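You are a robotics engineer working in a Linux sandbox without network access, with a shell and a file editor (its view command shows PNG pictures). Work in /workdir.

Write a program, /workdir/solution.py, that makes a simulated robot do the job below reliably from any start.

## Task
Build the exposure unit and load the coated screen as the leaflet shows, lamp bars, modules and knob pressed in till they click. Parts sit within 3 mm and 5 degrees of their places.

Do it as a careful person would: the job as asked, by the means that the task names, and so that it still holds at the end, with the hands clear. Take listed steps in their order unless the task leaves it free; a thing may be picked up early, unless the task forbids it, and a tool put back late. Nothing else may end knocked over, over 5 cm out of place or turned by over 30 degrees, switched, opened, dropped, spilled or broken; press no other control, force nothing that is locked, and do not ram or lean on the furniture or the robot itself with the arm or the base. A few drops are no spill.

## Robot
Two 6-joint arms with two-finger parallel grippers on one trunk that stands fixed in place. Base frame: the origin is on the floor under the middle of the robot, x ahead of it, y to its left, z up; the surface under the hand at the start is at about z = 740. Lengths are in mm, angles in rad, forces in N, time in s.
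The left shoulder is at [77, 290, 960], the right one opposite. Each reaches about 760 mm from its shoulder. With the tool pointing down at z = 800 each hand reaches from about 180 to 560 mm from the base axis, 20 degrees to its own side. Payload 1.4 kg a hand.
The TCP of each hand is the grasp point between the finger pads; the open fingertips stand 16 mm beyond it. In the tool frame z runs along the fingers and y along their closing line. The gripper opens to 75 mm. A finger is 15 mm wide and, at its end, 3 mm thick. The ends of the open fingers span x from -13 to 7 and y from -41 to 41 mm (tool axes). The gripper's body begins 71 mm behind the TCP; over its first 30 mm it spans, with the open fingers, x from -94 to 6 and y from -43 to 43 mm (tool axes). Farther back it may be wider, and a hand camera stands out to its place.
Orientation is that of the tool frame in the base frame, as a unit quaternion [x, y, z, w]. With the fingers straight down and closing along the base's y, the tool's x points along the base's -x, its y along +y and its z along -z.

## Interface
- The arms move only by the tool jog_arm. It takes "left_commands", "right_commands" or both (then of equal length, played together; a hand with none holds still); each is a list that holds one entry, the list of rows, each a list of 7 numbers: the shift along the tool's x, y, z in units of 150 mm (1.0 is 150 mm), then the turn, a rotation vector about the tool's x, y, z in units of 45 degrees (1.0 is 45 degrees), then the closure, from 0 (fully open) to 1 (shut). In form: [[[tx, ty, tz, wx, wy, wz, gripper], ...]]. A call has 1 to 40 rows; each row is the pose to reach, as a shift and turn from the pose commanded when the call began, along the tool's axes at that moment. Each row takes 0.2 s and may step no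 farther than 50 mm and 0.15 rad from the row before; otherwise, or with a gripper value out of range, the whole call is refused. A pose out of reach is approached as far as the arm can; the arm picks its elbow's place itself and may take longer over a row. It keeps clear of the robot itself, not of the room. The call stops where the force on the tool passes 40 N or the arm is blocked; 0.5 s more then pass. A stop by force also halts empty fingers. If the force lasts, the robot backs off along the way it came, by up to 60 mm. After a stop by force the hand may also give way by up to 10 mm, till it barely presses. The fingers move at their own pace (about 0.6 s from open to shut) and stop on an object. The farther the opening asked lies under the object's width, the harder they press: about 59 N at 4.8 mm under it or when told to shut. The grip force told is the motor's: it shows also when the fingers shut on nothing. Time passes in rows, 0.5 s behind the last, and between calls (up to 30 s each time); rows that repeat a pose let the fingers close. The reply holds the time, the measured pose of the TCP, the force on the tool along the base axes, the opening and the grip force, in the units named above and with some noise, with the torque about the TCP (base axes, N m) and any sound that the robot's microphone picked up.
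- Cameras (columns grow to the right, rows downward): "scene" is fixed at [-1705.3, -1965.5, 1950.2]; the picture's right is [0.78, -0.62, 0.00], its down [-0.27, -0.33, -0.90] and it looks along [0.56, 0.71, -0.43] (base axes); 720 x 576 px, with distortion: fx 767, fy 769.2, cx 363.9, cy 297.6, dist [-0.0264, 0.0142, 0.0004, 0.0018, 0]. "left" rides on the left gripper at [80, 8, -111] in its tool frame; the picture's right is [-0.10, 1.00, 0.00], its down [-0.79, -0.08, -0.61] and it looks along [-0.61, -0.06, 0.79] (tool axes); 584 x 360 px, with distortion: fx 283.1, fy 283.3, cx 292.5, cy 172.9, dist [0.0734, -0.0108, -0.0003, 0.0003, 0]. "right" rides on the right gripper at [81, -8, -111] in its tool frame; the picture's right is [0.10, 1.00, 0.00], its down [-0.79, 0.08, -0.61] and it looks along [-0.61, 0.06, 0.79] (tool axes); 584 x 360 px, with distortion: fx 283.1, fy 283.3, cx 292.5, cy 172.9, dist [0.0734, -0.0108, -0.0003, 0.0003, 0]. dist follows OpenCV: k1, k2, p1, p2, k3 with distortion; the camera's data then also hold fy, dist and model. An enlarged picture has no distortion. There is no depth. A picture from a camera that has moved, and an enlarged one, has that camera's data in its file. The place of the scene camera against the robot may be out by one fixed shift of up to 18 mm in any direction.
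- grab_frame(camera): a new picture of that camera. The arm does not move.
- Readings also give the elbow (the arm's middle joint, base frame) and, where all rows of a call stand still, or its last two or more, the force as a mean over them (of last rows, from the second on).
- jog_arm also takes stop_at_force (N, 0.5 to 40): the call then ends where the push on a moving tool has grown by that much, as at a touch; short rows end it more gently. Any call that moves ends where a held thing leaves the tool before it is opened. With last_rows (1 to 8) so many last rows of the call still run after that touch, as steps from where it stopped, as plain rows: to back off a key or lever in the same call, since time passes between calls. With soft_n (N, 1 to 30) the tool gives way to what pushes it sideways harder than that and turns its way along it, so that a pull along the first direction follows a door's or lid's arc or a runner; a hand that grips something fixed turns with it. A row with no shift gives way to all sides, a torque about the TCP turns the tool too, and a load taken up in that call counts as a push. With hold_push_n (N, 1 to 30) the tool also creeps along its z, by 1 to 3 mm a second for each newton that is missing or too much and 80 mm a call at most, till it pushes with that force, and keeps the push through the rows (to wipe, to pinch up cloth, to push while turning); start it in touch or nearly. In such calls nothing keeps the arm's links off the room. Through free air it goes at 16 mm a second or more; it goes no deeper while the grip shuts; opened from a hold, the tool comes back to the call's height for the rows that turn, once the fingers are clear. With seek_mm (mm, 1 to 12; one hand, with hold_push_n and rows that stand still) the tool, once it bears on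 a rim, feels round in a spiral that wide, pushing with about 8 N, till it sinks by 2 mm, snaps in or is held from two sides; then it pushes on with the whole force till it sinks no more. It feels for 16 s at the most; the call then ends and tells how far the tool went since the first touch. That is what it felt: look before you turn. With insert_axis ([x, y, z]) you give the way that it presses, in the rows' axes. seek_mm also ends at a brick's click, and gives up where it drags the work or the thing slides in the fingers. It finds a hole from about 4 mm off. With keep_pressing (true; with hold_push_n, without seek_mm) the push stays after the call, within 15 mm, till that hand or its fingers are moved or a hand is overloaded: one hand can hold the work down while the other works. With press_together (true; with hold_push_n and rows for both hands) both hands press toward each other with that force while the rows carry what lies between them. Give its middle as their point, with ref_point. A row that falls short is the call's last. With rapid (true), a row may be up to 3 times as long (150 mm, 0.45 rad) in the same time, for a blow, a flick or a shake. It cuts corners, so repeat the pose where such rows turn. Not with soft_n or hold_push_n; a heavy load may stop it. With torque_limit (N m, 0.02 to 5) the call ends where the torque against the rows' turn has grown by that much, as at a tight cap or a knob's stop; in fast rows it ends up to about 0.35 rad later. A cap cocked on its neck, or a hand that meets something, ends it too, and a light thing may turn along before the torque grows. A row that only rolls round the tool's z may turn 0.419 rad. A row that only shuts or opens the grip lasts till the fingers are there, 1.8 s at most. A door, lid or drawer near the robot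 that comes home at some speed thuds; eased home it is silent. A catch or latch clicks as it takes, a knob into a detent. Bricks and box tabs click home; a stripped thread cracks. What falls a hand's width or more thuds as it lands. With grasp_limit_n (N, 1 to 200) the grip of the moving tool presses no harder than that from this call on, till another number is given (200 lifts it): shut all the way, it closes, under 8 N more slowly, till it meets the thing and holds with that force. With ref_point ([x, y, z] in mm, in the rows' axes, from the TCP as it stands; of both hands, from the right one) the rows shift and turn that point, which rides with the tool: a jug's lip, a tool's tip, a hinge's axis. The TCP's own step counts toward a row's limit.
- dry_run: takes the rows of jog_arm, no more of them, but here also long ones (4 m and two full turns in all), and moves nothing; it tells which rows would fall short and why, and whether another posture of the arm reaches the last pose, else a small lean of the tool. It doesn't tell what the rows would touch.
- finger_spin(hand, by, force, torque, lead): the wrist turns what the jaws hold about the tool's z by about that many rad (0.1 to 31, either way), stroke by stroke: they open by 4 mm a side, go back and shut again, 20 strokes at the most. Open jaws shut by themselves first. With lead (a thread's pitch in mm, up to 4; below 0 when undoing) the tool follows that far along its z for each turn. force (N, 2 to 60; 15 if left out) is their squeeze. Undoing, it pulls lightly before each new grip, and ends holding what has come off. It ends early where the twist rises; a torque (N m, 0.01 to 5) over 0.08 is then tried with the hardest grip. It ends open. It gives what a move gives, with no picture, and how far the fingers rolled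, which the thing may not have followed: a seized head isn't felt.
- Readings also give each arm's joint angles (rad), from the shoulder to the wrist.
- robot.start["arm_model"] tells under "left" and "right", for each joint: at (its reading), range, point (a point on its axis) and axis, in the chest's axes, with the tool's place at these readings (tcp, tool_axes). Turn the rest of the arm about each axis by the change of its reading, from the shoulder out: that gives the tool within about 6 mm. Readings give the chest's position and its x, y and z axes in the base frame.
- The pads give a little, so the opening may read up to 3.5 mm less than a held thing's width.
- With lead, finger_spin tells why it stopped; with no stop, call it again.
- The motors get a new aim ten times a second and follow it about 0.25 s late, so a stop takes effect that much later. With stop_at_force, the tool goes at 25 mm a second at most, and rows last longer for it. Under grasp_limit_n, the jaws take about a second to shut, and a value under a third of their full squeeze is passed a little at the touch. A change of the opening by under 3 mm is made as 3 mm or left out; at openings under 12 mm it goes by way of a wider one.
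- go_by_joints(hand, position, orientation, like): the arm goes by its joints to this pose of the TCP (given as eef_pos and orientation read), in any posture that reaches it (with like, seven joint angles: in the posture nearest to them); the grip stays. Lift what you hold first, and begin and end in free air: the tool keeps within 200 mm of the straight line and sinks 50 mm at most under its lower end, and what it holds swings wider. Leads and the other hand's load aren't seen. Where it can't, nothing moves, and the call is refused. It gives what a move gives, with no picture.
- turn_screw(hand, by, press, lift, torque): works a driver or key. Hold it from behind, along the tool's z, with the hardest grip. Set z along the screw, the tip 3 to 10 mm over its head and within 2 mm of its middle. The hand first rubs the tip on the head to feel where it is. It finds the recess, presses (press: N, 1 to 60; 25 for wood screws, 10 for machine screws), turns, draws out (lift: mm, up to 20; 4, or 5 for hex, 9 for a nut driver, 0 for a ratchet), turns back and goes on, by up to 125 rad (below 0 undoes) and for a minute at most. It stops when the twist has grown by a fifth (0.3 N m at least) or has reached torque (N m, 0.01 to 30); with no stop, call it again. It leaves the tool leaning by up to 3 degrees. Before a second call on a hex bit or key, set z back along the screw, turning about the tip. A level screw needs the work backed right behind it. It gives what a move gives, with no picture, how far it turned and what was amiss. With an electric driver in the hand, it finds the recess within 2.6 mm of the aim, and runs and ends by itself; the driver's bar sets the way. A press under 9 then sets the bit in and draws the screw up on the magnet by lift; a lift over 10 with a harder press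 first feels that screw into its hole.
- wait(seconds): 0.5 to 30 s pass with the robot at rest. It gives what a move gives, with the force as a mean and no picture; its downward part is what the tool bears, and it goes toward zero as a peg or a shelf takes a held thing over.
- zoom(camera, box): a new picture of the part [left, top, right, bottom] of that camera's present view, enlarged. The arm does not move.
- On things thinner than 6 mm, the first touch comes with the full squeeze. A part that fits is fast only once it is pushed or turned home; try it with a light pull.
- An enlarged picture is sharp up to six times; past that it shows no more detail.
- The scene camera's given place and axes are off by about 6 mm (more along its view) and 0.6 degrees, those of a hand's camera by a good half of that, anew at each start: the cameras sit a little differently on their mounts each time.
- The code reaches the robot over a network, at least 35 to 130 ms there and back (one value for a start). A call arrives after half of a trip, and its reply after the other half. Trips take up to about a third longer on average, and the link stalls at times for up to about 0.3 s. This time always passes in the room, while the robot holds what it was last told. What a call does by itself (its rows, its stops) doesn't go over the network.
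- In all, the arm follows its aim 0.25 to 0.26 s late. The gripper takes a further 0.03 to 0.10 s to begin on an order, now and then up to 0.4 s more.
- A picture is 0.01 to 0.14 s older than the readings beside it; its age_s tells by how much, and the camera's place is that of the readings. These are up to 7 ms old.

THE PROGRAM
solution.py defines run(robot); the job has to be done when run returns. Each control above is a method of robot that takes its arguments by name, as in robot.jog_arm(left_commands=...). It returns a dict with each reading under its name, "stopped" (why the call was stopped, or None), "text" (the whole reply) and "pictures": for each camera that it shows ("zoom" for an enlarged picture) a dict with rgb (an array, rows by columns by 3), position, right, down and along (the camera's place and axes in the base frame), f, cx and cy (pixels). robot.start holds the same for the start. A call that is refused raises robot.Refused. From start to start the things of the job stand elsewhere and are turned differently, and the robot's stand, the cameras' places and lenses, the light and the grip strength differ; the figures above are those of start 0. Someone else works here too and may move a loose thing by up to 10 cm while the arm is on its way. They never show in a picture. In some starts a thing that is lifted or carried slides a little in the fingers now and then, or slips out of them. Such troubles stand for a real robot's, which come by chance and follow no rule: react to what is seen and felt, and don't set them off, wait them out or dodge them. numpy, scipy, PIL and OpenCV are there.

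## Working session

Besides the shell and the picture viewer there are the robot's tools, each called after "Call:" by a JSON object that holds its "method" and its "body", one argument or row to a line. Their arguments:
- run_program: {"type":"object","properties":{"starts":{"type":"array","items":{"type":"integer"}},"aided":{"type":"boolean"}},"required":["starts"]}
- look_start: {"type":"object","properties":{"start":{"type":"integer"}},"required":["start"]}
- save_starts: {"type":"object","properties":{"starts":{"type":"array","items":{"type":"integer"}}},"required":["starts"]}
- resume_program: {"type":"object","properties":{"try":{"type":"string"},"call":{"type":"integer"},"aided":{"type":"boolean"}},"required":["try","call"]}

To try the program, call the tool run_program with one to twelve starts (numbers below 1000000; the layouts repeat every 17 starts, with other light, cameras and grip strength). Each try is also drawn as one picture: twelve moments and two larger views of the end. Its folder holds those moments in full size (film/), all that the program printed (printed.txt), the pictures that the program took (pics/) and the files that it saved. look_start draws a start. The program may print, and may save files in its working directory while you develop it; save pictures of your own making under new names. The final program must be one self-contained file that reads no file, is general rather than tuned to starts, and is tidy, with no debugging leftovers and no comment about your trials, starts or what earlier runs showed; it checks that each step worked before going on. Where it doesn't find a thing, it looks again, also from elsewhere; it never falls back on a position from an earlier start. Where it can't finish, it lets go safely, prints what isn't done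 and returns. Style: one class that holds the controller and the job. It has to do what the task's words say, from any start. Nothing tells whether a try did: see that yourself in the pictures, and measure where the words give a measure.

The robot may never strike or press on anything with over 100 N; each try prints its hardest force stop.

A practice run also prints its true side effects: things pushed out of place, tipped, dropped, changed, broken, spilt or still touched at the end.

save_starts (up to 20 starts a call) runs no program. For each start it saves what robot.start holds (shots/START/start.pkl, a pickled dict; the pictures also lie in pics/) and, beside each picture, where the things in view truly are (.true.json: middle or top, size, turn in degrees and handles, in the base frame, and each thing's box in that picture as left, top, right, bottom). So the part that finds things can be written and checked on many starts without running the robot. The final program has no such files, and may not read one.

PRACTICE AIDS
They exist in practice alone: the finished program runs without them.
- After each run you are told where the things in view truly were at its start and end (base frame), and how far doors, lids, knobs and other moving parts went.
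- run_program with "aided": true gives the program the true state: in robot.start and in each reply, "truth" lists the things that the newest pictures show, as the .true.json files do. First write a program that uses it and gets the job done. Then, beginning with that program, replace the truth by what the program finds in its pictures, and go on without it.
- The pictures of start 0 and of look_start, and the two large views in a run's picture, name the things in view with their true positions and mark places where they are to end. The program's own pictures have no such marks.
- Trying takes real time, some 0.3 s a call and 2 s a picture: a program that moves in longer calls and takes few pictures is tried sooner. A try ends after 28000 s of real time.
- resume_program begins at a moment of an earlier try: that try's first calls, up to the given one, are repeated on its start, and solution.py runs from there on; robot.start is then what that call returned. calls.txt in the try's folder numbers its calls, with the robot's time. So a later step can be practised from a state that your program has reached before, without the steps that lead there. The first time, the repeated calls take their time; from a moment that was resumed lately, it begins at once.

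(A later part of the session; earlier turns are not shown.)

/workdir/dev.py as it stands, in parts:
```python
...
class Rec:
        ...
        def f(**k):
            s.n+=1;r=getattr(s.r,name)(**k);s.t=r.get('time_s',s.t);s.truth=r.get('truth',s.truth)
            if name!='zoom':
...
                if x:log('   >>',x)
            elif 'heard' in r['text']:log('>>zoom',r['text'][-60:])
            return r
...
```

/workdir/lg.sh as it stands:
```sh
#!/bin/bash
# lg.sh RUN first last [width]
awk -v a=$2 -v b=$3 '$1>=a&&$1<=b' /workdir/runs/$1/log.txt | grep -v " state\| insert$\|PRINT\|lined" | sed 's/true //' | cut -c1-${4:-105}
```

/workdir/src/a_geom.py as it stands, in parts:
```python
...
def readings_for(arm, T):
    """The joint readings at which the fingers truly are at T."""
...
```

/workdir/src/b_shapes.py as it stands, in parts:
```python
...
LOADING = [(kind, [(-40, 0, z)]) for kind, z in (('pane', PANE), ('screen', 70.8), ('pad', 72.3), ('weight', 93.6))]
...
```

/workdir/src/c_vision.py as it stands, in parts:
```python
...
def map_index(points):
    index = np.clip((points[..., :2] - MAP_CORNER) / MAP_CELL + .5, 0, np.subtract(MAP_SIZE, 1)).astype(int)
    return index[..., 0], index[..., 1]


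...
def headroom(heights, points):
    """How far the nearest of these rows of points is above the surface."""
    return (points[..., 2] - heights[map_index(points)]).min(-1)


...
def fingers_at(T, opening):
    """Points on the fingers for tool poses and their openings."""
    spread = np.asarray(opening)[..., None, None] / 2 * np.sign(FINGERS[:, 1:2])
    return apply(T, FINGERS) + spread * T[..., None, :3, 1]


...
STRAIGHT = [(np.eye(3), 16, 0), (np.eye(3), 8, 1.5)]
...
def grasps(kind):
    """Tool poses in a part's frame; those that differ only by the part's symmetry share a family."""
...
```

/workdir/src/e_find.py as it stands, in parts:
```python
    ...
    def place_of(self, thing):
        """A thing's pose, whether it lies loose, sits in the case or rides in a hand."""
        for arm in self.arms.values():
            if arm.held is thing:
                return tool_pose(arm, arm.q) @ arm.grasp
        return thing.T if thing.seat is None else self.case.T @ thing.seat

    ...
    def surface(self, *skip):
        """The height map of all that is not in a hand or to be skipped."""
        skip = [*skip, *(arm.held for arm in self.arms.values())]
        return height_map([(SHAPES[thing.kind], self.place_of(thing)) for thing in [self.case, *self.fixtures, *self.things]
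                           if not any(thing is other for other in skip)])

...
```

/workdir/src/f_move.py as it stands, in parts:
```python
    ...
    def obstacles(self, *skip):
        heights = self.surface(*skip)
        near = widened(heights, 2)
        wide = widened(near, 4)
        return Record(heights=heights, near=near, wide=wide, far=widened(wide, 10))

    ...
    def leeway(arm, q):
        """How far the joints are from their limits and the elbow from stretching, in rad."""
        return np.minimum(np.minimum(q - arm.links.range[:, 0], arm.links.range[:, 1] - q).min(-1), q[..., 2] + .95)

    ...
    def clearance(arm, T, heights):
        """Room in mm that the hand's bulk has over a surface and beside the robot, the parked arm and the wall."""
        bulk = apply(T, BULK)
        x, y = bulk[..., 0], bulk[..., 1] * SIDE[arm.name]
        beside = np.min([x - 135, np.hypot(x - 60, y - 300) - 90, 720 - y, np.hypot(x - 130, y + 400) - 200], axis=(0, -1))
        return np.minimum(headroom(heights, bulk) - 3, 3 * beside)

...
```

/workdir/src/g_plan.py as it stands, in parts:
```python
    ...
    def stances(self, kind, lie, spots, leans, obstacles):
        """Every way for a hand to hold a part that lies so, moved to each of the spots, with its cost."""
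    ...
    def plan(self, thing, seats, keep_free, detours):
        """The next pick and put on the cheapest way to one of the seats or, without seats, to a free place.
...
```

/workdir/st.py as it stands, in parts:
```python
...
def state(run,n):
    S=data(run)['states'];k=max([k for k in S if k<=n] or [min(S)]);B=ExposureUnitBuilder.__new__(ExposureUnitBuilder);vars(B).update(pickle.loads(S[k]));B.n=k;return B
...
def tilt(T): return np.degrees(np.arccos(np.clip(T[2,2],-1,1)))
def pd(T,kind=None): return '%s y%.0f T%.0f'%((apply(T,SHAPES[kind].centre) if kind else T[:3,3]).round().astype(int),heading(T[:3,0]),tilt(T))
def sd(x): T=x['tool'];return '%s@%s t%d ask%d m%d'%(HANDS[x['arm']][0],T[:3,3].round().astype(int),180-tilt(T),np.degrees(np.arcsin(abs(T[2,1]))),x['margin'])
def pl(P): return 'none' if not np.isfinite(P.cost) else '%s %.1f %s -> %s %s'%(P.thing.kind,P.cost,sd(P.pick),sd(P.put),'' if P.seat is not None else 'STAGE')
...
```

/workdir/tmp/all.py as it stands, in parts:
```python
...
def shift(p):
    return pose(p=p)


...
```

```bash
cd /workdir; cat src/c_vision.py; cat dev.py
```

```text
# ---------------------------------------------------------------- matching models to pictures

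def project(picture, points):
    """Pixels of points given in the camera's frame."""
    return picture.centre + picture.focal * points[..., :2] / np.maximum(points[..., 2:], 5)


def sample(image, pixels):
    return cv2.remap(image, pixels.astype(np.float32), None, cv2.INTER_LINEAR, borderMode=cv2.BORDER_REPLICATE)


def cover(mask, picture, corners, margin=0):
    """Marks what a convex body hides; corners are in the camera's frame."""
    corners = corners[corners[:, 2] > 10]
    if len(corners) > 2:
        polygon = cv2.convexHull(project(picture, corners).round().astype(np.int32))
        cv2.fillConvexPoly(mask, polygon, 1)
        cv2.polylines(mask, [polygon], True, 1, 1 + int(2 * margin * picture.focal / corners[:, 2].mean()))


def blocked(mask, pixels):
    column, row = np.moveaxis(np.clip(pixels, 0, np.subtract(mask.shape[::-1], 1)).astype(int), -1, 0)
    return mask[row, column] > 0


def edge_candidates(picture, hiders, model, T, reach):
    """Steps in colour within reach pixels across the outline of a model at T in the camera's frame."""
    points, normals, index = outline(model, inv(T)[:3, 3])
    seen = apply(T, points)
    pixels = project(picture, seen)
    free = (seen[:, 2] > 30) & ~blocked(picture.mask, pixels)
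    for other, from_camera in hiders:
        passed, leave = crossings(other, apply(from_camera, seen[free]), from_camera[:3, 3])
        free[free] = ~(passed & (leave > .01)).any(1)
    if free.sum() < 4:
        return None
    points, normals, index, pixels = points[free], normals[free], index[free], pixels[free]
    edges = model.edges[index]
    along = unit(project(picture, apply(T, points + .1 * edges['along'])) - pixels)
    across = along[:, ::-1] * [1, -1]
    across *= np.sign(((project(picture, apply(T, points + .1 * normals)) - pixels) * across).sum(1))[:, None]
    steps = np.arange(-reach - 3.0, reach + 4)
    comb = pixels[:, None] + steps[:, None] * across[:, None]
    colour = sum(sample(picture.image, comb + k * along[:, None]) for k in (-1.5, 0, 1.5)) / 3
    slope = norm(colour[:, 3:-1] - colour[:, 1:-3], axis=2)
    before, peak, after = slope[:, :-2], slope[:, 1:-1], slope[:, 2:]
    ratio = np.log((colour[:, 1:-5] + 12) / (colour[:, 5:-1] + 12))
    weights = WEIGHTS[edges['material']][:, None]
    contrast = np.where(weights.any(2), (ratio * weights).sum(2), norm(ratio, axis=2) / 2)
    return Record(points=points, pixels=pixels, across=across, index=index, weight=edges['weight'], share=free.mean(),
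                  offset=steps[3:-3] + np.clip((before - after) / (2 * (before - 2 * peak + after) - 1e-6), -.5, .5),
                  strength=np.clip(contrast * 12 - .2, 0, 1) * (peak > before) * (peak >= after) * peak / (peak + 5))


def pull_of(match, T, centre):
    """Normal equations of one view, for the model's six freedoms and the camera's two sideways ones."""
    points = apply(T, match.points)
    seen = apply(match.A, points) + match.slip
    miss = match.offset - ((project(match.picture, seen) - match.pixels) * match.across).sum(1)[:, None]
    chance = match.strength * np.exp(-.5 * (miss / match.width) ** 2)
    total = chance.sum(1)
    match.miss, match.found, match.crisp = (chance * miss).sum(1) / (total + 1e-9), total / (total + .15), chance.max(1)
    pull = np.c_[match.across, -(match.across * seen[:, :2]).sum(1) / seen[:, 2]] * match.picture.focal / seen[:, 2:]
    match.pull = pull @ match.A[:3, :3]
    J = np.c_[match.pull, np.cross(points - apply(T, centre), match.pull), pull[:, :2]]
    weighted = J.T * (match.found * match.weight / match.variance)
    return weighted @ J, weighted @ match.miss


def fit(views, model, T, prior, blurs=(3, 2, 1.2, .7, .4), expected=None, slack=.01):
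    """Pulls a model onto the edges in views: (picture, things that may hide it, T's frame in the camera's).

    prior is the information that holds T to expected, blurs are the shrinking capture ranges in mm, and slack
    is how far each camera may be from its given place."""
    expected = T if expected is None else expected
    result = Record(T=T, information=np.zeros((6, 6)), score=0.0, share=0.0, sought=0.0, merit=-1.0, matches=[])
    slips = np.zeros((len(views), 3))
    for blur in blurs:
        matches = []
        for (picture, hiders, A), slip in zip(views, slips):
            scale = picture.focal / max(apply(A @ T, model.centre)[2], 100)
            width = max(blur * scale, 1.1)
            match = edge_candidates(picture, hiders, model, shift(slip) @ A @ T, int(2.5 * width) + 1)
            if match:
                match.picture, match.A, match.slip, match.width = picture, A, slip, width
                match.variance = (.2 + (.2 * scale) ** 2 + (width / 4) ** 2) * (1 + match.weight.sum() / 50)
                matches.append(match)
        if not matches:
            return result
        for _ in range(3):
            H, g = np.eye(6 + 2 * len(matches)) / slack ** 2, np.zeros(6 + 2 * len(matches))
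            H[:6, :6], g[:6] = prior, prior @ difference(expected, T, model.centre)
            g[6:] = -np.concatenate([match.slip[:2] for match in matches]) / slack ** 2
            for k, match in enumerate(matches):
                rows, (own_H, own_g) = np.r_[:6, 6 + 2 * k, 7 + 2 * k], pull_of(match, T, model.centre)
                H[np.ix_(rows, rows)] += own_H
                g[rows] += own_g
            step = np.linalg.solve(H, g)
            T = nudged(T, step[:6], model.centre)
            for match, change in zip(matches, step[6:].reshape(-1, 2)):
                match.slip[:2] += change
        sought = sum(match.weight.sum() for match in matches)
        result = Record(T=T, information=np.linalg.inv(np.linalg.inv(H)[:6, :6]), matches=matches,
                        score=sum(match.weight @ np.clip(match.crisp / .25, 0, 1) for match in matches) / sought,
                        merit=sum(match.weight @ match.crisp for match in matches) - .25 * sought, sought=sought,
                        share=sum(match.share for match in matches))
    return result


def coloured(image, reference, colours):
    """Where an image has one of these colours."""
    red, green, blue = np.moveaxis(np.log(image / reference + .06), -1, 0)
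    values = np.stack([(red + green + blue) / 3, red - green, blue - green], axis=-1)[..., None, :]
    low, high = np.moveaxis(colours, -1, 0)
    return ((values > low) & (values < high)).all(-1).any(-1)


def silhouette(picture, model, T):
    mask = np.zeros_like(picture.mask)
    for body in model.bodies:
        cover(mask, picture, apply(inv(picture.T) @ T, body.corners))
    return mask


def top_view(picture, mask, corner, size, cell, height):
    """The picture as seen from above on a level plane (first index x), and where it is blind."""
    grid = corner + cell * np.moveaxis(np.indices(size), 0, -1)
    seen = apply(inv(picture.T), np.dstack([grid, np.full(size, height)]))
    pixels = project(picture, seen)
    return sample(picture.image, pixels), blocked(mask, pixels) | (seen[..., 2] < 30)


def edge_maps(image, blind, wanted):
    """How well each cell, give or take one, suits an edge of each material facing each of 16 ways."""
    logs = np.log(cv2.GaussianBlur(image, (0, 0), .6) + 12)
    slope = np.stack([cv2.Sobel(logs, -1, *order) for order in ((0, 1), (1, 0))]) / -4
    strongest = np.take_along_axis(slope, norm(slope, axis=0).argmax(-1)[None, ..., None], -1)[..., 0]
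    ways = (rz(np.arange(16) * 22.5) @ X)[:, :2].astype(np.float32)
    maps = []
    for weights in WEIGHTS:
        step = slope @ weights if weights.any() else strongest
        facing = np.tensordot(ways, step, 1)
        facing = facing if weights.any() else np.abs(facing)
        value = (np.clip(facing / .15 - .15, 0, 1) * (facing > .92 * norm(step, axis=0)) * wanted).astype(np.uint8)
        maps += [np.where(blind, np.uint8(35), cv2.dilate(layer, None)) for layer in value]
    return np.array(maps)


def scan(picture, mask, model, rests, region, cell, colours=None):
    """Tries a model in each resting pose all over a region (low and high corner); best (score, pose) per tile."""
    height, tile = TABLE + 18, int(np.clip(2000 / model.size[2], 28 * cell, 120) / cell)
    border = int((norm(model.size) / 2 + 90) / cell)
    tiles = np.ceil((region[1] - region[0]) / (tile * cell)).astype(int)
    corner = region[0] - border * cell
    image, blind = top_view(picture, mask, corner, tuple(tiles * tile + 2 * border), cell, height)
    wanted = np.full(blind.shape, 100, np.uint8)
    if colours:
        wanted *= coloured(image, picture.arm.mat_colour, colours) & ~blind
        wanted = cv2.dilate(cv2.erode(wanted, np.ones((2, 2))), np.ones((7, 7)))
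    windows = sliding_window_view(edge_maps(image, blind, wanted), (tile, tile), axis=(1, 2))
    eye, results = picture.T[:3, 3], []
    for first in border + tile * np.array(list(np.ndindex(*tiles))):
        middle = np.r_[corner + cell * (first + tile / 2), TABLE + 6]
        square = np.s_[first[0]:first[0] + tile, first[1]:first[1] + tile]
        if blind[square].mean() > .9 or unit(eye - middle)[2] < .45 or (cell < 3 and not wanted[square].any()):
            continue
        best = (0, None)
        for T in shift(middle) @ rests:
            points, normals, index = outline(model, apply(inv(T), eye))
            some = slice(None, None, 1 + len(index) // 90)
            rays = apply(T, points[some]) - eye
            spots = (eye + rays * (height - eye[2]) / rays[:, 2:] - middle)[:, :2] / cell
            spots = first + np.clip(spots, -border, border).round().astype(int)
            way = (heading(normals[some] @ T[:3, :3].T) / 22.5).round().astype(int) % 16
            total = windows[model.edges['material'][index[some]] * 16 + way, *spots.T].sum(0, dtype=np.uint16)
            _, score, _, (j, i) = cv2.minMaxLoc(cv2.GaussianBlur(total, (3, 3), .5) / (100 * len(way)))
            if score > best[0]:
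                best = score, shift(cell * np.array([i - tile / 2, j - tile / 2, 0])) @ T
        results.append(best)
    return sorted((result for result in results if result[0] > .4), key=lambda result: -result[0])


# ---------------------------------------------------------------- height maps

MAP_CORNER, MAP_SIZE, MAP_CELL = np.array([100, -800]), (420, 900), 2.0


def map_index(points):
    index = np.clip((points[..., :2] - MAP_CORNER) / MAP_CELL + .5, 0, np.subtract(MAP_SIZE, 1)).astype(int)
    return index[..., 0], index[..., 1]


def height_map(placed):
    """The top surface of the table with these (model, pose) on it."""
    heights = np.full(MAP_SIZE, TABLE, np.float32)
    for model, T in placed:
        for body in model.bodies:
            area = tuple(slice(index.min(), index.max() + 1) for index in map_index(apply(T, body.corners)))
            planes = body.planes @ inv(T)
            slope = np.where(np.abs(planes[:, 2]) < 1e-4, 1e-4, planes[:, 2])
            level = -((MAP_CORNER + MAP_CELL * np.moveaxis(np.mgrid[area], 0, -1)) @ planes[:, :2].T + planes[:, 3]) / slope
            top, bottom = level[..., slope > 0].min(-1), level[..., slope < 0].max(-1)
            heights[area] = np.maximum(heights[area], np.where(top >= bottom, top, 0))
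    return heights


def widened(heights, radius):
    return cv2.dilate(heights, cv2.getStructuringElement(cv2.MORPH_ELLIPSE, (1 + 2 * round(radius / MAP_CELL),) * 2))


def headroom(heights, points):
    """How far the nearest of these rows of points is above the surface."""
    return (points[..., 2] - heights[map_index(points)]).min(-1)


def lattice(xs, ys, zs):
    return np.stack(np.meshgrid(xs, ys, zs), axis=-1).reshape(-1, 3).astype(float)


def hand_points():
    """Points on the shut fingers, and on the gripper's body, wrist and camera."""
    lines = [([-6, .1, 15], [6, .1, 15.5], 4), ([-6, 2.5, 14], [7, 2.5, 14], 4), ([-6, .1, 15], [-50, .1, -43], 10),
             ([8, .1, 14], [9, .1, -45], 8), ([8, 2, 14], [8, 7, -13], 5), ([8, 7, -13], [9, 24, -55], 7),
             ([-6, 2.5, 14], [-16, 7, -13], 5), ([-16, 7, -13], [-37, 24, -55], 7), ([-70, 24, -65], [5, 24, -65], 6)]
    finger = np.vstack([np.linspace(*entry) for entry in lines])
    bulk = [lattice(np.linspace(-94, 6, 6), np.linspace(-45, 45, 5), [-71]), lattice([-94], [-45, 0, 45], [-100]),
            lattice([66, 96], [-22, 0, 22], [-98, -125]), lattice([-129, -85, -44, 0, 41], [-32, 32], [-138, -195])]
    return np.vstack([finger, finger * [1, -1, 1]]), np.vstack(bulk)


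FINGERS, BULK = hand_points()


def fingers_at(T, opening):
    """Points on the fingers for tool poses and their openings."""
    spread = np.asarray(opening)[..., None, None] / 2 * np.sign(FINGERS[:, 1:2])
    return apply(T, FINGERS) + spread * T[..., None, :3, 1]


# ---------------------------------------------------------------- grasps

PADS = 9 * Z
STRAIGHT = [(np.eye(3), 16, 0), (np.eye(3), 8, 1.5)]
# How the hand may stand against a grasp: its turn, how much wider than the part it opens, and the cost.
# A small part turns square as the fingers shut on it, and one let go on an edge drops onto its face.
ASKEW = [(rx(a) @ rz(b), 18, 2 + (abs(a) + abs(b)) / 8) for a in (-16, 0, 16) for b in (-18, 0, 18) if a or b]
TIPPED = [*[(ry(a), 8, abs(a) / 8) for a in (-24, -12, 12, 24)], *[(rx(a), 6, 4) for a in (-33, 33)]]
STANCE = np.dtype([('arm', int), ('spot', int), ('family', int), ('tool', float, (4, 4)), ('grasp', float, (4, 4)),
                   ('width', float), ('margin', float), ('sight', float), ('cost', float)])


def grasps(kind):
    """Tool poses in a part's frame; those that differ only by the part's symmetry share a family."""
    part, rows = PARTS[kind], []
    for axis, width, point in part.grips:
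        turns = {'x': [rz(90)], 'y': [rz(0)], 'z': [rx(90)], 'any': rz(np.arange(0, 180, 15))}[axis]
        flaw = .04 * norm(point - SHAPES[kind].centre)
        for R in (R @ rz(flip) @ DOWN for R in turns for flip in (0, 180)[:1 + any(point[:2])]):
            # The screen is held near a corner, so that the camera sees past it.
            middle = point + R @ X * (np.abs(R @ X) @ SHAPES[kind].size / 2 - 42) * (kind == 'screen')
            rows += [(pose(R @ ry(lean), middle) @ shift(-PADS - back * Z), width, flaw + back / 3)
                     for lean in np.arange(-180, 180, 7.5) for back in (0, 2.5)[:1 + int(kind == 'post')]]
    T, width, flaw = map(np.array, zip(*rows))
    twins = pose(rz(np.arange(0, 360, part.period or 7.5)))
    family = np.tile(np.arange(len(rows)), len(twins))
    return Record(T=np.concatenate(twins[:, None] @ T), family=family, width=width[family],
                  flaw=(flaw - flaw.min())[family])


def least(values, index, size):
    """The least value under each index."""
    result = np.full(size, np.inf)
    np.minimum.at(result, index, values)
    return result


def way_in(T):
    """The direction nearest to straight down in which open fingers slide past what is between them."""
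    return unit(T[2, 1] * T[:3, 1] - Z)


# ---- dev only
import pickle,time,traceback,sys,os,functools
np.set_printoptions(precision=2,suppress=True,linewidth=170)
KIND={'exposure unit case':'case','lamp bar':'bar','cooling fan':'fan','lamp driver':'driver','timer knob':'knob','switch module':'switch','corner post':'post','framed glass pane':'pane','coated screen':'screen','pressure pad':'pad','ring weight':'weight'}
LOG=open('log.txt','w');DEV=Record(R=None,B=None,depth=0,shots=[],states={})
import builtins
def log(*a): builtins.print(DEV.R.n,' '.join(' '.join(map(str,a)).replace('[ ','[').replace('. ',' ').replace('.0,','').replace('.0]',']').replace(' ]',']').split()),file=LOG,flush=True)
def tilt(T): return np.degrees(np.arccos(np.clip(T[2,2],-1,1)))
def pdesc(T,kind=None): return '%s y%.1f T%.1f'%((apply(T,SHAPES[kind].centre) if kind else T[:3,3]).round(1),heading(T[:3,0]),tilt(T))
def d6(A,B,p=(0,0,0)): return (difference(A,B,p)*[1,1,1,57.3,57.3,57.3]).round(1)
class Rec:
    def __init__(s,r): s.r=r;s.start=r.start;s.Refused=r.Refused;s.n=0;s.t=0;s.truth=[]
    def __getattr__(s,name):
        def f(**k):
            s.n+=1;r=getattr(s.r,name)(**k);s.t=r.get('time_s',s.t);s.truth=r.get('truth',s.truth)
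            if name!='zoom':
                s.last=r;x=[l for l in r['text'].split('\n') if not l.startswith(('left','right','chest','time','stops so far'))]
                if x:log('   >>',x)
            elif 'heard' in r['text']:log('>>zoom',r['text'][-60:])
            return r
        return f
def truth(kind,p):
    t=min([t for t in DEV.R.truth if KIND.get(t['name'])==kind],key=lambda t:norm(p-t['centre']),default=None)
    return '' if t is None else 'true %s y%d T%d'%(t['centre'],t['yaw'],t['tilt'])
def shot(tag,f):
    for m in f.matches: DEV.shots.append((DEV.R.n,tag,m.picture.n,m.pixels.astype(np.float32),m.crisp.astype(np.float16)))
PICS={}
def hook(name,before=None,after=None):
    f=getattr(ExposureUnitBuilder,name)
    def g(s,*a,**k):
        if before:before(s,*a,**k)
        DEV.depth+=1
        try:r=f(s,*a,**k)
        except Setback as e:
            if not getattr(e,'seen',0):log('SETBACK in',name,e);e.seen=1
            raise
        finally:DEV.depth-=1
        if after:after(s,r,*a,**k)
        return r
    setattr(ExposureUnitBuilder,name,g)
def st(x): T=x['tool'];return '%s@%s tilt%d ask%d m%d'%(HANDS[x['arm']][0],T[:3,3].round().astype(int),180-tilt(T),np.degrees(np.arcsin(abs(T[2,1]))),x['margin'])
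def keep(s,*a,**k):
    if not any(arm.held for arm in s.arms.values()): DEV.states[DEV.R.n]=pickle.dumps({k:v for k,v in vars(s).items() if k!='robot'});log('-- state')
def snapped(s,p,*a,**k): p.n=DEV.R.n;PICS[p.n]=(cv2.imencode('.jpg',p.rgb[...,::-1],[1,97])[1],p.arm.name,p.q,p.width,p.focal,p.centre)
def held(s,arm): return (d6(s.place_of(arm.held),DEV.goal) if getattr(DEV,'goal',None) is not None else pdesc(s.place_of(arm.held)),truth(arm.held.kind,s.place_of(arm.held)[:3,3])) if arm.held else (tool_pose(arm,arm.q)[:3,3],)
hook('snap',None,snapped)
hook('fit_one',keep);hook('line_up',None,lambda s,*a:log('lined'));hook('shift_case',lambda s,g:(keep(s),log('move_case',pdesc(s.case.T),'->',pdesc(g))))
hook('inspect',None,lambda s,f,kind,T:(log('inspect',kind,'%.2f'%f.score,pdesc(f.T,kind),truth(kind,f.T[:3,3])),shot('inspect '+kind,f)))
hook('find_case',None,lambda s,r:log('case',pdesc(s.case.T),truth('case',X)))
hook('choose',None,lambda s,P,*a:log('plan',P.thing.kind,'%.1f'%P.cost,st(P.pick),'->',st(P.put),'' if P.seat is not None else 'STAGE'))
hook('refit',None,lambda s,f,p,t,*a:(setattr(DEV,'rs',f.score),((t is s.case or t.seat is not None) and f.score>.65 and abs(d6(f.T,s.place_of(t))).max()<3) or log('refit',t.kind,'%.2f n%d'%(f.score,f.sought),d6(f.T,s.place_of(t),SHAPES[t.kind].centre)),shot(t.kind,f)))
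def rel(kind,p):
    c=[t for t in DEV.R.truth if KIND.get(t['name'])=='case'];ts=[t for t in DEV.R.truth if KIND.get(t['name'])==kind]
    return min([((rz(-c[0]['yaw'])@np.subtract(t['centre'],c[0]['centre']))[:2]-p[:2]).round(1) for t in ts],key=norm) if c and ts else '?'
hook('check_seated',None,lambda s,r,t,seat:log('stack' if s.case.kind=='unit' else 'check',*['%s %s true %s'%(o.kind,(o.seat-seat)[:2+(o is t),3].round(1),rel(o.kind,seat[:,3])) for o in s.bases('screen','pad','weight')[1:] or [t]],'%.2f'%DEV.rs))
hook('correct',lambda s,arm,m,p:arm.held or log('correct',(m*[1,1,1,57.3,57.3,57.3]).round(1)))
hook('grip',lambda s,*a:setattr(DEV,'goal',None),lambda s,r,arm,t,*a:log('picked',t.kind,'w',arm.width,'sag',d6(tool_pose(arm,arm.q),tool_pose(arm,arm.aim))))
def mg(s,r,arm,p,grounded=False):
    f=fit(s.views([p],arm.held.kind,s.place_of(arm.held),arm.held),SHAPES[arm.held.kind],s.place_of(arm.held),stiffness(*[.01]*6),(.4,));shot('held',f);d=d6(arm.grasp,DEV.g,apply(inv(DEV.g),PADS));DEV.gs=r
    if grounded or abs(d).max()>.45 or r<.6:log('grasp %.2f n%d'%(r,f.sought),d)
hook('measure_grasp',lambda s,arm,*a,**k:setattr(DEV,'g',arm.grasp),mg)
hook('sight_seat',None,lambda s,g,arm,*a:(setattr(DEV,'goal',g[0]),arm.held and log('see %.2f/%.2f'%(DEV.gs,DEV.rs),*held(s,arm))))
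hook('bear',None,lambda s,r,arm,F:log('bear %.0f'%F[2],*held(s,arm),'F',DEV.R.last[arm.name+'_ft_force'][2]))
for n in('insert','set_down','find_again','travel'):hook(n,None if n=='travel' else functools.partial(lambda n,s,*a:log(n),n))
print=lambda *a:log('PRINT',*a) if str(a[0]).startswith('Trying') else (log('PRINT',*a),sys.stdout.write(a[0]+'\n'))
def dev_run(robot,job):
    R=DEV.R=Rec(robot);t=time.process_time();B=DEV.B=ExposureUnitBuilder.__new__(ExposureUnitBuilder)
    try:
        if 'RESUME' in globals():
            run_dir,n=RESUME;vars(B).update(pickle.loads(pickle.load(open(f'/workdir/runs/{run_dir}/dev.pkl','rb'))['states'][n]));B.robot=R;R.n=n
        else:B.__init__(R)
        job(B)
    except Exception: traceback.print_exc(file=sys.stdout);traceback.print_exc(file=LOG)
    log('end; cpu %.0f'%(time.process_time()-t));pickle.dump(dict(shots=DEV.shots,pics=PICS,states=DEV.states),open('dev.pkl','wb'))
def run(robot): dev_run(robot,globals().get('JOB',lambda B:B.run()))
```

```bash
cd /workdir; sed -n 150,275p src/b_shapes.py; cat st.py; cat t13.py; cat mk.sh
```

```text
    pieces = [box(0, 0, 1, 1, 16, 17, 'plain', weight=0)]
    for s in (-1, 1):
        corners = (FINGER_LINE + 37.5 * Y) * [1, s, 1]
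        pieces += [(line(a, b, face, s * unit(np.cross(face, b - a)), 'dark', 0, MARKING, 1, norm(b - a) / count), [])
                   for a, b, count in zip(corners, corners[1:], (12, 7, 2, 10, 10))]
    return shape(*pieces)


SHAPES = {
    'case': shape(*case_body(), *case_fittings()),
    'unit': shape(*case_body(), *case_fittings(), *pane(-40, PANE)),
    'bar': lamp_bar(),
    'fan': shape(box(0, 0, 40, 40, 0, 18, 'dark', 1.1), disc((0, 0, 18), 6.45, 'light', weight=2.5)),
    'driver': shape(box(0, 0, 50, 30, 0, 25.2, 'plain', .6), patch((0, 0, 25.2), 49.6, 29.6, 'light'),
                    *[box(7 * k, 0, 1.6, 28, 25.2, 30, 'plain', weight=0) for k in range(-3, 4)],
                    *[patch((7 * k, 0, 30), 1.6, 28, 'plain', 5, weight=.5) for k in range(-3, 4)],
                    *[patch((0, 15 * s, 13), 41, 10, 'light', axes=(X, Z, s * Y), weight=.5) for s in (-1, 1)]),
    'knob': shape(cylinder(0, 0, 10.9, 0, 13.15, 'plain'), cylinder(0, 0, 10.16, 13.15, 18, 'plain', .7),
                  disc((0, 0, 18), 9.9, 'light'), disc((0, 0, 0), 3.2, 'dark', -Z)),
    'switch': shape(box(0, 0, 24, 24, 0, 20, 'red', 1.1), cylinder(0, 0, 7.9, 20, 22.6, 'plain', .1)),
    'post': shape(cylinder(0, 0, 8, 0, 55.7, 'dark'), cylinder(0, 0, 3, 55.7, 63, 'steel', .7)),
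    'pane': shape(*pane()),
    'screen': shape(*frame(154, 124, 18, 'plain', 1.5), box(0, 0, 150, 120, 0, .8, 'purple', weight=0),
                    patch((0, 0, .8), 126, 96, 'purple', 5)),
    'pad': shape(box(0, 0, 120, 90, 0, 16.2, 'dark', 0, 5), box(0, 0, 120, 90, 16.2, 20.7, 'plain', .7, 5),
                 cylinder(0, 0, 7.3, 20.7, 62, 'steel', 1.5)),
    'weight': shape(cylinder(0, 0, 26, 0, 22, 'dark'), disc((0, 0, 22), 8.3, 'dark')),
    'mat': shape(box(0, 0, 350, 250, 0, MAT, 'green', 0, 10)),
    'pegs': shape(*[cylinder(x, -93, 3.5, MAT, 21, 'gold') for x in range(-158, 0, 45)]),
    'leaflet': shape(solid([ry(26) @ (x, y, z) for x in (0, 3) for y in (-211, 211) for z in (4, 300)], 'light', 0, 10),
                     solid([(x, y, z) for x, z in ((6, 0), (140, 0), (140, 270)) for y in (-205, 205)], 'plain',
                           weight=0)),
}

# Ranges of brightness, red over green and blue over green, in logs and against the mats' colour.
PINK, RED = ((-1.5, .5), (.4, 2), (.08, 1)), ((-1.5, .5), (.4, 2), (-.4, .15))
PURPLE, WHITE = ((-1.6, .5), (0, .65), (.2, 1.5)), ((.15, 2), (-.04, .16), (-.02, .3))
BLACK, GREY = ((-3, -.35), (-.03, .17), (-.08, .17)), ((-.9, 2), (-.03, .12), (.02, .22))
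PLY, CREAM = ((-.1, 2), (-.03, .35), (-.45, -.06)), ((-.35, 2), (.02, .14), (-.07, .1))


def traits(colours, period, entry, grips, count=1, lying=(), clicks=False, weight=.2):
    """period: the turn after which it looks the same (0: round); entry: how far it slides into its place;
    grips: (closing axis, width, middle of the pads); lying: other ways in which it is looked for."""
    return Record(colours=colours, period=period, entry=entry, grips=grips, count=count, lying=lying, clicks=clicks,
                  weight=weight)


def across(axis, width, *heights):
    return [(axis, width, (0, 0, height)) for height in heights]


def by_rim(x, y, *heights):
    return [grip for z in heights for grip in (('x', 14, (x, 0, z)), ('y', 14, (0, y, z)))]


PARTS = {
    'screen': traits([PINK, PLY], 180, 9, by_rim(70, 55, 15.5, 17), weight=1),
    'pane': traits([GREY], 180, 7.3, by_rim(86, 71, 8.5, 10.5), weight=2.7),
    'pad': traits([PLY, BLACK, WHITE], 180, 17, across('any', 14.5, 48), weight=.7),
    'bar': traits([PURPLE, WHITE], 180, 6.6, [*across('y', 14, 10, 12.5), ('z', 15.4, (0, -4, 7.7))], 4, [rx(90)], True),
    'weight': traits([BLACK], 0, 41.3, across('y', 52, 12), weight=3),
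    'fan': traits([BLACK], 90, 5.5, across('y', 40, 14.5, 17), clicks=True),
    'switch': traits([RED], 90, 5.5, across('y', 24, 11, 14.5, 17), 1, [rx(90)], True),
    'driver': traits([GREY, CREAM], 180, 5.5, across('y', 30, 17.5) + across('x', 50, 17.5), clicks=True),
    'knob': traits([CREAM, WHITE], 0, 11, across('y', 21.8, 9, 11.5), 1, [rx(90)], True),
    'post': traits([BLACK], 0, 23, across('y', 16, 32, 46), 4, [rx(90), rx(52), rx(36)]),
}

# The leaflet's steps: a kind of part and its places in the case's frame.
FITTING = [('bar', BAR_PLACES), *[(kind, [(*SOCKETS.get(kind, SHAFT)[:2], DECK)])
                                  for kind in ('fan', 'driver', 'knob', 'switch')], ('post', POST_PLACES)]
LOADING = [(kind, [(-40, 0, z)]) for kind, z in (('pane', PANE), ('screen', 70.8), ('pad', 72.3), ('weight', 93.6))]
HOVER = 4


def resting(model, R):
    """Poses with these turns that have the model's middle over the origin and its lowest point level with it."""
    T = pose(R, -R @ model.centre)
    T[..., 2, 3] -= apply(T, model.corners)[..., 2].min(-1)
    return T


def rests(kind, cell):
    """Every way that a part may lie, turned in steps that move its corners by about two cells."""
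    model, part = SHAPES[kind], PARTS[kind]
    step = min(15, 4 * cell / norm(model.size) / DEG)
    turns = [rz(np.arange(0, part.period or 1, step))] + [rz(np.arange(0, 360, step)) @ R for R in part.lying]
    return resting(model, np.concatenate(turns))


def turnovers(model):
    """The ways in which a part can be put on another face and still fill about the same room."""
    turns = [rx(90), rx(-90), rx(180), ry(90), ry(-90)]
    return [about(model.centre, R) for R in turns if np.abs(np.abs(R @ model.size) - model.size).max() < 6]


def crossings(model, points, eye):
    """Which bodies each ray from a point to the eye passes, and how far along it leaves them."""
    start = points.astype(np.float32) @ model.planes[:, :3].T + model.planes[:, 3]
    change = model.planes[:, :3] @ eye.astype(np.float32) + model.planes[:, 3] - start
    share = -start / np.where(change == 0, 1e-6, change)
    enter = np.maximum.reduceat(np.where(change < 0, share, -9), model.first, axis=1)
    leave = np.minimum.reduceat(np.where(change >= 0, share, 9), model.first, axis=1)
    return (enter < leave) & (enter < 1), leave


def outline(model, eye):
    """The edge points that show from an eye in the model's frame: points, outward normals, indices."""
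    edges = model.edges
    view = unit(eye - edges['point'])
    front, back = (edges['face'] * view).sum(1), (edges['other'] * view).sum(1)
    index = np.flatnonzero(np.where(edges['sort'] == MARKING, front > .15,
                                    (edges['sort'] == FLANK) | ((front > 0) != (back > 0))))
    edges = edges[index]
    marking, flank = (edges['sort'] == MARKING)[:, None], (edges['sort'] == FLANK)[:, None]
    radius, corner = edges['radius'][:, None], edges['face'] + edges['other']
    normal = unit(np.cross(edges['along'], view[index]))
    normal *= np.where((normal * np.where(marking, edges['other'], corner)).sum(1) < 0, -1, 1)[:, None]
    probe = edges['point'] + np.where(marking, .1 * edges['face'], (radius * flank + .15) * normal)
    passed, leave = crossings(model, probe, eye)
    alike = (model.materials == edges['material'][:, None]) & ~marking
    shown = ~(passed & ((leave > .004) | alike)).any(1)
    return (edges['point'] + radius * (normal - corner))[shown], normal[shown], index[shown]


"""load a dev state offline: B=state(run,call)"""
import glob,pickle,sys,types,numpy as np
G=globals();exec(compile(''.join(open(f).read() for f in sorted(glob.glob('/workdir/src/*.py'))),'all','exec'),G)
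np.set_printoptions(precision=2,suppress=True,linewidth=170)
_D={}
def data(run):
    if run not in _D:_D.clear();_D[run]=pickle.load(open(f'/workdir/runs/{run}/dev.pkl','rb'))
    return _D[run]
def state(run,n):
    S=data(run)['states'];k=max([k for k in S if k<=n] or [min(S)]);B=ExposureUnitBuilder.__new__(ExposureUnitBuilder);vars(B).update(pickle.loads(S[k]));B.n=k;return B
def pic(B,run,n):
    j,h,q,w,f,c=data(run)['pics'][n];arm=B.arms[h];arm.q,arm.width=q,w
    p=B.develop(arm,dict(rgb=cv2.imdecode(j,1)[...,::-1],f=f,cx=c[0]+.5,cy=c[1]+.5));p.n=n;return p
def tilt(T): return np.degrees(np.arccos(np.clip(T[2,2],-1,1)))
def pd(T,kind=None): return '%s y%.0f T%.0f'%((apply(T,SHAPES[kind].centre) if kind else T[:3,3]).round().astype(int),heading(T[:3,0]),tilt(T))
def sd(x): T=x['tool'];return '%s@%s t%d ask%d m%d'%(HANDS[x['arm']][0],T[:3,3].round().astype(int),180-tilt(T),np.degrees(np.arcsin(abs(T[2,1]))),x['margin'])
def pl(P): return 'none' if not np.isfinite(P.cost) else '%s %.1f %s -> %s %s'%(P.thing.kind,P.cost,sd(P.pick),sd(P.put),'' if P.seat is not None else 'STAGE')
def top(B,name='m.png'):
    h=B.surface();im=cv2.applyColorMap(np.clip((h-738)*3,0,255).astype(np.uint8),cv2.COLORMAP_TURBO)[40:340,130:770][::-1,::-1];return im
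from st import *
ims=[]
for r,n,k in (('024_start6',690,'screen'),('024_start9',812,'post')):
    B=state(r,n);t=[t for t in B.things if t.kind==k and t.seat is None][0];print(B.n,pd(t.T,k));ims.append(top(B))
    ob=B.obstacles(t);around=Record(near=ob.near,wide=ob.wide,far=B.obstacles().far)
    p=B.stances(k,t.T,np.eye(4)[None],STRAIGHT+ASKEW*(k=='post'),around);print(len(p),[sd(x) for x in np.sort(p,order='cost')[:3]], sorted(set((t.T[:3,2]@p['tool'][:,:3,2].T).round(1))))
cv2.imwrite('m.png',np.hstack(ims))
#!/bin/bash
# mk.sh [run_dir call 'job expr']
cd /workdir; cat src/*.py dev.py > solution.py
[ -n "$1" ] && printf "RESUME=('%s',%s)\nJOB=lambda B:(%s)\n" "$1" "$2" "$3" >> solution.py
python3 - <<'P'
import ast,builtins
t=ast.parse(open('/workdir/solution.py').read())
d={n.id for n in ast.walk(t) if isinstance(n,ast.Name) and not isinstance(n.ctx,ast.Load)}|{n.name for n in ast.walk(t) if isinstance(n,(ast.FunctionDef,ast.ClassDef,ast.ExceptHandler))}|{n.arg for n in ast.walk(t) if isinstance(n,ast.arg)}|{(n.asname or n.name).split('.')[0] for n in ast.walk(t) if isinstance(n,ast.alias)}|set(dir(builtins))|{'RESUME'}
u={n.id for n in ast.walk(t) if isinstance(n,ast.Name)}-d
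a={n.attr for n in ast.walk(t) if isinstance(n,ast.Attribute) and getattr(n.value,'id',0)=='self'}-d-{n.attr for n in ast.walk(t) if isinstance(n,ast.Attribute) and isinstance(n.ctx,ast.Store)}
if u|a:print('UNDEFINED',u|a)
P
```

```bash
cd /workdir; cat > t13.py <<'E'
from st import *
B=state('024_start6',690);k='screen';t=[t for t in B.things if t.kind==k and t.seat is None][0];print(B.n,pd(t.T,k),pd(B.case.T),B.case.kind)
ob=B.obstacles(t);around=Record(near=ob.near,wide=ob.wide,far=B.obstacles().far)
p=B.stances(k,t.T,np.eye(4)[None],STRAIGHT,around);print(len(p),sorted(set(p['family'].tolist())))
seat=shift(LOADING[1][1][0])
u=B.stances(k,B.case.T@seat,np.eye(4)[None],[(np.eye(3),8,0)],ob);print(len(u),[(x['family'].item(),sd(x)) for x in u][:30])
print(pl(B.plan(t,[seat],(),False)),pl(B.plan(t,[seat],(),True)))
E
python3 t13.py; grep -n "move_case\|^[0-9]* case" runs/024_start6/log.txt | head
```

```text
683 [411 325 758] y90 T0 [508   1 740] y-90 T0 unit
264 [34, 36, 38, 40, 42, 44, 46, 48, 50, 52, 54, 130, 132, 134, 136, 138, 140, 142, 144, 146, 148, 150, 227, 228, 230, 232, 234, 236, 238, 240, 242, 244, 246, 248, 250, 328, 330, 332, 334, 336, 338, 340, 342, 344, 346, 418, 420, 422, 424, 426, 428, 430, 432, 434, 436, 438, 514, 516, 518, 520, 522, 524, 526, 528, 530, 532, 534, 611, 612, 614, 616, 618, 620, 622, 624, 626, 628, 630, 632, 634, 712, 714, 716, 718, 720, 722, 724, 726, 728, 730]
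0 []
none none
22:186 move_case [532.7 -7.8 740] y-90.7 T0.0 -> [397.5 -7.8 740] y-90.7 T0.0
47:260 case [533.7 -6.9 740] y-90.7 T0.0 true [531 -1 759] y-90 T0
50:289 case [397.7 -5.2 740] y-90.6 T0.0 true [395 2 759] y-90 T0
265:628 move_case [397.5 -2.8 740] y-90.3 T0.0 -> [504.7 -6.7 740] y-90.3 T0.0
266:630 case [396.2 -2.6 740] y-90.3 T0.0 true [395 2 759] y-90 T0
269:653 case [508.4 -0.1 740] y-90.6 T0.0 true [505 7 759] y-90 T0
288:685 case [505 -1.4 740] y-89.9 T0.0 true [505 7 759] y-90 T0
294:695 case [507.4 3 740] y-90.5 T0.0 true [505 7 759] y-90 T0
300:704 case [507.1 -2.1 740] y-90.6 T0.0 true [505 7 759] y-90 T0
306:713 case [506.8 1.8 740] y-90.4 T0.0 true [505 7 759] y-90 T0
```

```bash
cd /workdir; cat >> t13.py <<'E'
ways=grasps(k);T=B.case.T@seat@ways.T;c=np.flatnonzero(T[:,2,2]<-.45);T=T[c];arm=B.arms['left']
lee=np.min([B.leeway(arm,readings_for(arm,shift(up*Z)@T)) for up in (0,45)],axis=0);g=lee>.04;T=T[g];c=c[g];lee=lee[g]
fin=np.hstack([fingers_at(T,ways.width[c]+e) for e in (0,8)]);room=headroom(ob.near,fin);bulk=B.clearance(arm,T,ob.far)
for a in list(zip(T,lee,room,bulk))[:40]: print(a[0][:3,3].round(),round(180-tilt(a[0])),np.round(a[1:],2))
E
python3 t13.py | tail -42; grep -n "def pane" -A14 src/b_shapes.py; grep -n "PANE" src/a_geom.py src/b_shapes.py | head -3
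```

```text
0 []
none none
[480. -29. 831.] 60 [ 0.83 -4.92 35.  ]
[481. -29. 832.] 52 [ 0.91 -4.88 44.1 ]
[482. -29. 833.] 45 [ 0.84 -4.73 52.47]
[483. -29. 833.] 38 [ 0.66 -4.41 59.96]
[484. -29. 834.] 30 [ 0.43 -4.16 66.44]
[485. -29. 835.] 22 [ 0.12 -3.83 71.89]
[564.  84. 831.] 60 [ 0.37 -3.45 36.29]
[564.  83. 832.] 52 [ 0.26 -3.41 45.35]
[564.  82. 833.] 45 [ 0.12 -3.22 53.69]
[563.  11. 833.] 38 [ 0.13 -2.21  7.58]
[563.  12. 833.] 45 [ 0.12 -2.28 -8.57]
[563.  13. 832.] 52 [  0.1   -2.2  -24.53]
[564.  14. 831.] 60 [  0.05 -11.32 -40.05]
[480. -29. 832.] 60 [ 0.83 -3.42 36.5 ]
[481. -29. 833.] 52 [ 0.91 -3.38 45.6 ]
[482. -29. 834.] 45 [ 0.84 -3.23 53.97]
[483. -29. 835.] 38 [ 0.65 -2.91 61.46]
[484. -29. 836.] 30 [ 0.43 -2.66 67.94]
[485. -29. 836.] 22 [ 0.11 -2.33 73.39]
[564.  84. 832.] 60 [ 0.37 -1.95 37.79]
[564.  83. 833.] 52 [ 0.26 -1.91 46.85]
[564.  82. 834.] 45 [ 0.12 -1.72 55.19]
[563.  11. 835.] 38 [ 0.13 -0.71  9.08]
[563.  12. 834.] 45 [ 0.12 -0.78 -7.07]
[563.  13. 833.] 52 [  0.1   -0.7  -23.03]
[564.  14. 832.] 60 [  0.05  -9.82 -38.55]
[481. 111. 831.] 60 [ 0.78 -5.41 34.76]
[482. 111. 832.] 52 [ 0.89 -5.42 43.79]
[483. 111. 833.] 45 [ 1.02 -5.22 52.18]
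[484. 111. 833.] 38 [ 1.17 -4.9  59.67]
[485. 111. 834.] 30 [ 1.01 -4.65 66.13]
[486. 111. 835.] 22 [ 0.79 -4.36 71.55]
[487. 111. 835.] 15 [ 0.57 -3.89 75.82]
[488. 111. 835.] 8 [ 0.32 -3.33 78.84]
[454.  84. 831.] 60 [ 0.55 -6.3  34.65]
[454.  84. 832.] 52 [ 0.68 -6.27 43.79]
[454.  83. 833.] 45 [ 0.82 -6.08 52.18]
[454.  82. 833.] 38 [ 0.78 -5.73 59.67]
[454.  81. 834.] 30 [ 0.68 -5.47 66.13]
[454.  80. 835.] 22 [ 0.58 -5.15 71.48]
128:def pane(x=0, z=0):
129-    return [*frame(186, 156, 12, 'plain', .5, x, z),
130-            *[disc((x + u, v, z + 12), 3.8, 'dark') for u in (-86, 86) for v in (-71, 71)]]
131-
132-
133-def lamp_bar():
134-    body = box(0, 0, 120, 14, 0, 14.5, 'purple', .2)
135-    thin_margin = (body[0]['point'][:, 2] > 14.4) & (np.abs(body[0]['point'][:, 0]) < 55)
136-    body[0]['weight'][thin_margin] = .2
137-    return shape(body, patch((0, 0, 15.4), 108.7, 10.75, 'light'),
138-                 *[patch((x, 0, 15.6), 4.75, 4.75, 'gold', 2, weight=.5) for x in range(-45, 46, 15)])
139-
140-
141-# A finger in the tool's frame, y from its pad: the line that the camera sees, and two convex halves.
142-FINGER_LINE = np.array([[-32, 0, -22], [-6.3, 0, 14.9], [6, 0, 15.5], [7.7, 2.1, 14], [8, 6.8, -13.4], [8.8, 17, -40]])
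src/b_shapes.py:99:FLOOR, RIM, DECK, PANE = 13.0, 26.0, 27.0, 67.8
src/b_shapes.py:160:    'unit': shape(*case_body(), *case_fittings(), *pane(-40, PANE)),
src/b_shapes.py:222:LOADING = [(kind, [(-40, 0, z)]) for kind, z in (('pane', PANE), ('screen', 70.8), ('pad', 72.3), ('weight', 93.6))]
```

```bash
cd /workdir; cat > t14.py <<'E'
from st import *
B=state('024_start6',690)
for t in B.things:
    if t.kind in('pane','post','screen'):print(t.kind,pd(B.place_of(t)),t.seat is not None)
print(B.surface().max(), B.surface()[map_index(np.array([[480.,-29,0],[454,84,0],[481,111,0]]))])
print([(f.kind,pd(f.T)) for f in B.fixtures])
E
python3 t14.py; ./lg.sh 024_start6 653 690 170
```

```text
screen [411 325 749] y90 T0 False
pane [509  41 810] y-91 T1 True
post [580 -45 752] y-85 T1 True
post [438 128 752] y-91 T0 True
post [581 127 752] y-93 T1 True
post [437 -44 752] y-91 T0 True
1009.9651 [753.  767.5 753. ]
[('leaflet', '[ 739 -106  740] y-2 T0'), ('mat', '[508 289 740] y-0 T0'), ('mat', '[ 494 -318  740] y-4 T0'), ('pegs', '[508 289 740] y-0 T0')]
653 case [508.4 -0.1 740] y-90.6 T0.0 [505 7 759] y-90 T0
653 plan pane 1.7 l@[522 288 770] tilt7 ask0 m16 -> l@[438 42 827] tilt7 ask0 m8
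658 refit pane 0.87 n173 [0.4 4.5 -1.7 0.1 0.1 0.2]
658 correct [2 3.2 0.3 0 -0.3 -0]
662 grasp 0.92 n137 [0.7 -0.2 -0.1 0.2 -0.6 -0.2]
662 picked pane w 13.7 sag [-1.2 1.1 -1.5 0.1 0.2 0.1]
667 see 0.99/0.89 [-0.2 -0.3 21.3 -0.1 0.2 0.1] [506 44 834] y-90 T0
669 see 0.99/0.87 [0 -0.2 9.5 -0 0.1 -0.5] [505 45 823] y-91 T1
671 see 0.98/0.87 [0.9 -0.3 11.3 -0 -0.1 0] [506 45 825] y-90 T1
673 see 0.99/0.87 [-0.1 -0.4 12.4 -0.1 -0.1 -0.2] [505 45 826] y-90 T0
675 see 0.99/0.88 [0.1 -0.4 0.5 -0.1 -0.1 -0.3] [505 45 814] y-90 T0
683 refit case 0.84 n428 [-3.7 -2.4 0 0 -0.7 -0.1]
683 check pane [0 0.5 1.8] [2 0.] 0.97
683 SETBACK in choose there is no way to take the screen
685 case [505 -1.4 740] y-89.9 T0.0 [505 7 759] y-90 T0
685 find_again
```

```bash
cd /workdir; cat ed.py; grep -n "def heading" -B3 -A12 src/a_geom.py; ./lg.sh 024_start9 0 420 130 | grep -n "post\|case" | head -40
```

```text
"""dev: exact replacement helper"""
def sub(f,a,b):
    f='/workdir/src/'+f if '/' not in f else f;s=open(f).read();assert s.count(a)==1,(f,s.count(a),a);open(f,'w').write(s.replace(a,b))
def cut(f,a,z,b=''):
    """replace from a up to (not including) z"""
    f='/workdir/src/'+f if '/' not in f else f;s=open(f).read();assert s.count(a)==1,(f,s.count(a),a);i=s.index(a);j=s.index(z,i+1) if z else len(s);open(f,'w').write(s[:i]+b+s[j:])
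100-    return np.r_[apply(A, pivot) - apply(B, pivot), rotvec(A[:3, :3] @ B[:3, :3].T)]
101-
102-
103:def heading(v):
104-    return np.degrees(np.arctan2(v[..., 1], v[..., 0]))
105-
106-
107-def stiffness(*spread):
108-    """Information matrix for spreads in mm (three) and degrees (three)."""
109-    return np.diag((np.array(spread) * [1, 1, 1, DEG, DEG, DEG]) ** -2.0)
110-
111-
112-# ---------------------------------------------------------------- arm kinematics
113-
114-def read_links(model, chest):
115-    """Link lengths and joint ranges, for angles counted from upper arm up, forearm level, fingers down."""
13:140 inspect post 0.95 [328 269.7 771.5] y-32.4 T0.1 [334 266 771] y-17 T0
14:146 inspect post 0.29 [350.6 284.3 770.9] y30.3 T122.4 [334 266 771] y-17 T0
15:152 inspect post 0.99 [629.3 421.5 780.4] y11.8 T0.1 [634 416 780] y71 T0
16:158 inspect post 0.33 [518 211 766.1] y0.2 T89.1 [409 344 767] y-125 T51
17:164 inspect post 0.95 [588.7 383.3 780.5] y22.8 T0.1 [594 378 780] y-70 T0
18:170 inspect post 0.25 [347.2 308.8 782.3] y-114.6 T142.7 [334 266 771] y-17 T0
19:176 inspect post 0.00 [650.4 428.6 748.4] y106.4 T116.4 [634 416 780] y71 T0
20:200 inspect post 0.56 [361.2 302.9 757] y-0.2 T90.0 [409 344 767] y-125 T51
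21:206 inspect post 0.51 [348 278.9 778.3] y-166.2 T64.1 [334 266 771] y-17 T0
22:212 inspect post 0.35 [356.1 201.1 763.3] y5.8 T95.4 [334 266 771] y-17 T0
23:218 inspect post 0.38 [558 171.8 781.7] y162.7 T47.2 [594 378 780] y-70 T0
24:262 inspect post 0.34 [561 167.5 778.7] y158.9 T112.3 [594 378 780] y-70 T0
25:268 inspect post 0.39 [330.4 254.9 828.5] y-34.3 T50.4 [334 266 771] y-17 T0
26:274 inspect post 0.31 [409.1 284.7 789.3] y-13.9 T6.4 [409 344 767] y-125 T51
27:280 inspect post 0.33 [752.6 311.8 796.9] y159.3 T84.7 [634 416 780] y71 T0
28:280 move_case [503.3 239.7 740] y-0.1 T0.0 -> [433.9 239.7 740] y-0.1 T0.0
29:280 plan post 4.3 l@[327 269 781] tilt7 ask0 m16 -> l@[395 55 781] tilt7 ask0 m16 STAGE
30:284 refit post 0.94 n82 [-0.8 1 -0.5 -0.1 0.3 5.7]
33:288 picked post w 14.8 sag [-1 1.3 -1.3 0.2 0.2 0.3]
36:304 inspect post 0.96 [394.2 52.5 771.5] y12.1 T0.2 [399 50 771] y137 T0
37:306 case [504.3 238.6 740] y-0.1 T0.0 [509 236 759] y0 T0
40:325 case [430.1 239.2 740] y-0.2 T0.0 [437 235 759] y-1 T0
84:409 case [432.1 240.1 740] y-0.1 T0.0 [437 235 759] y-1 T0
```

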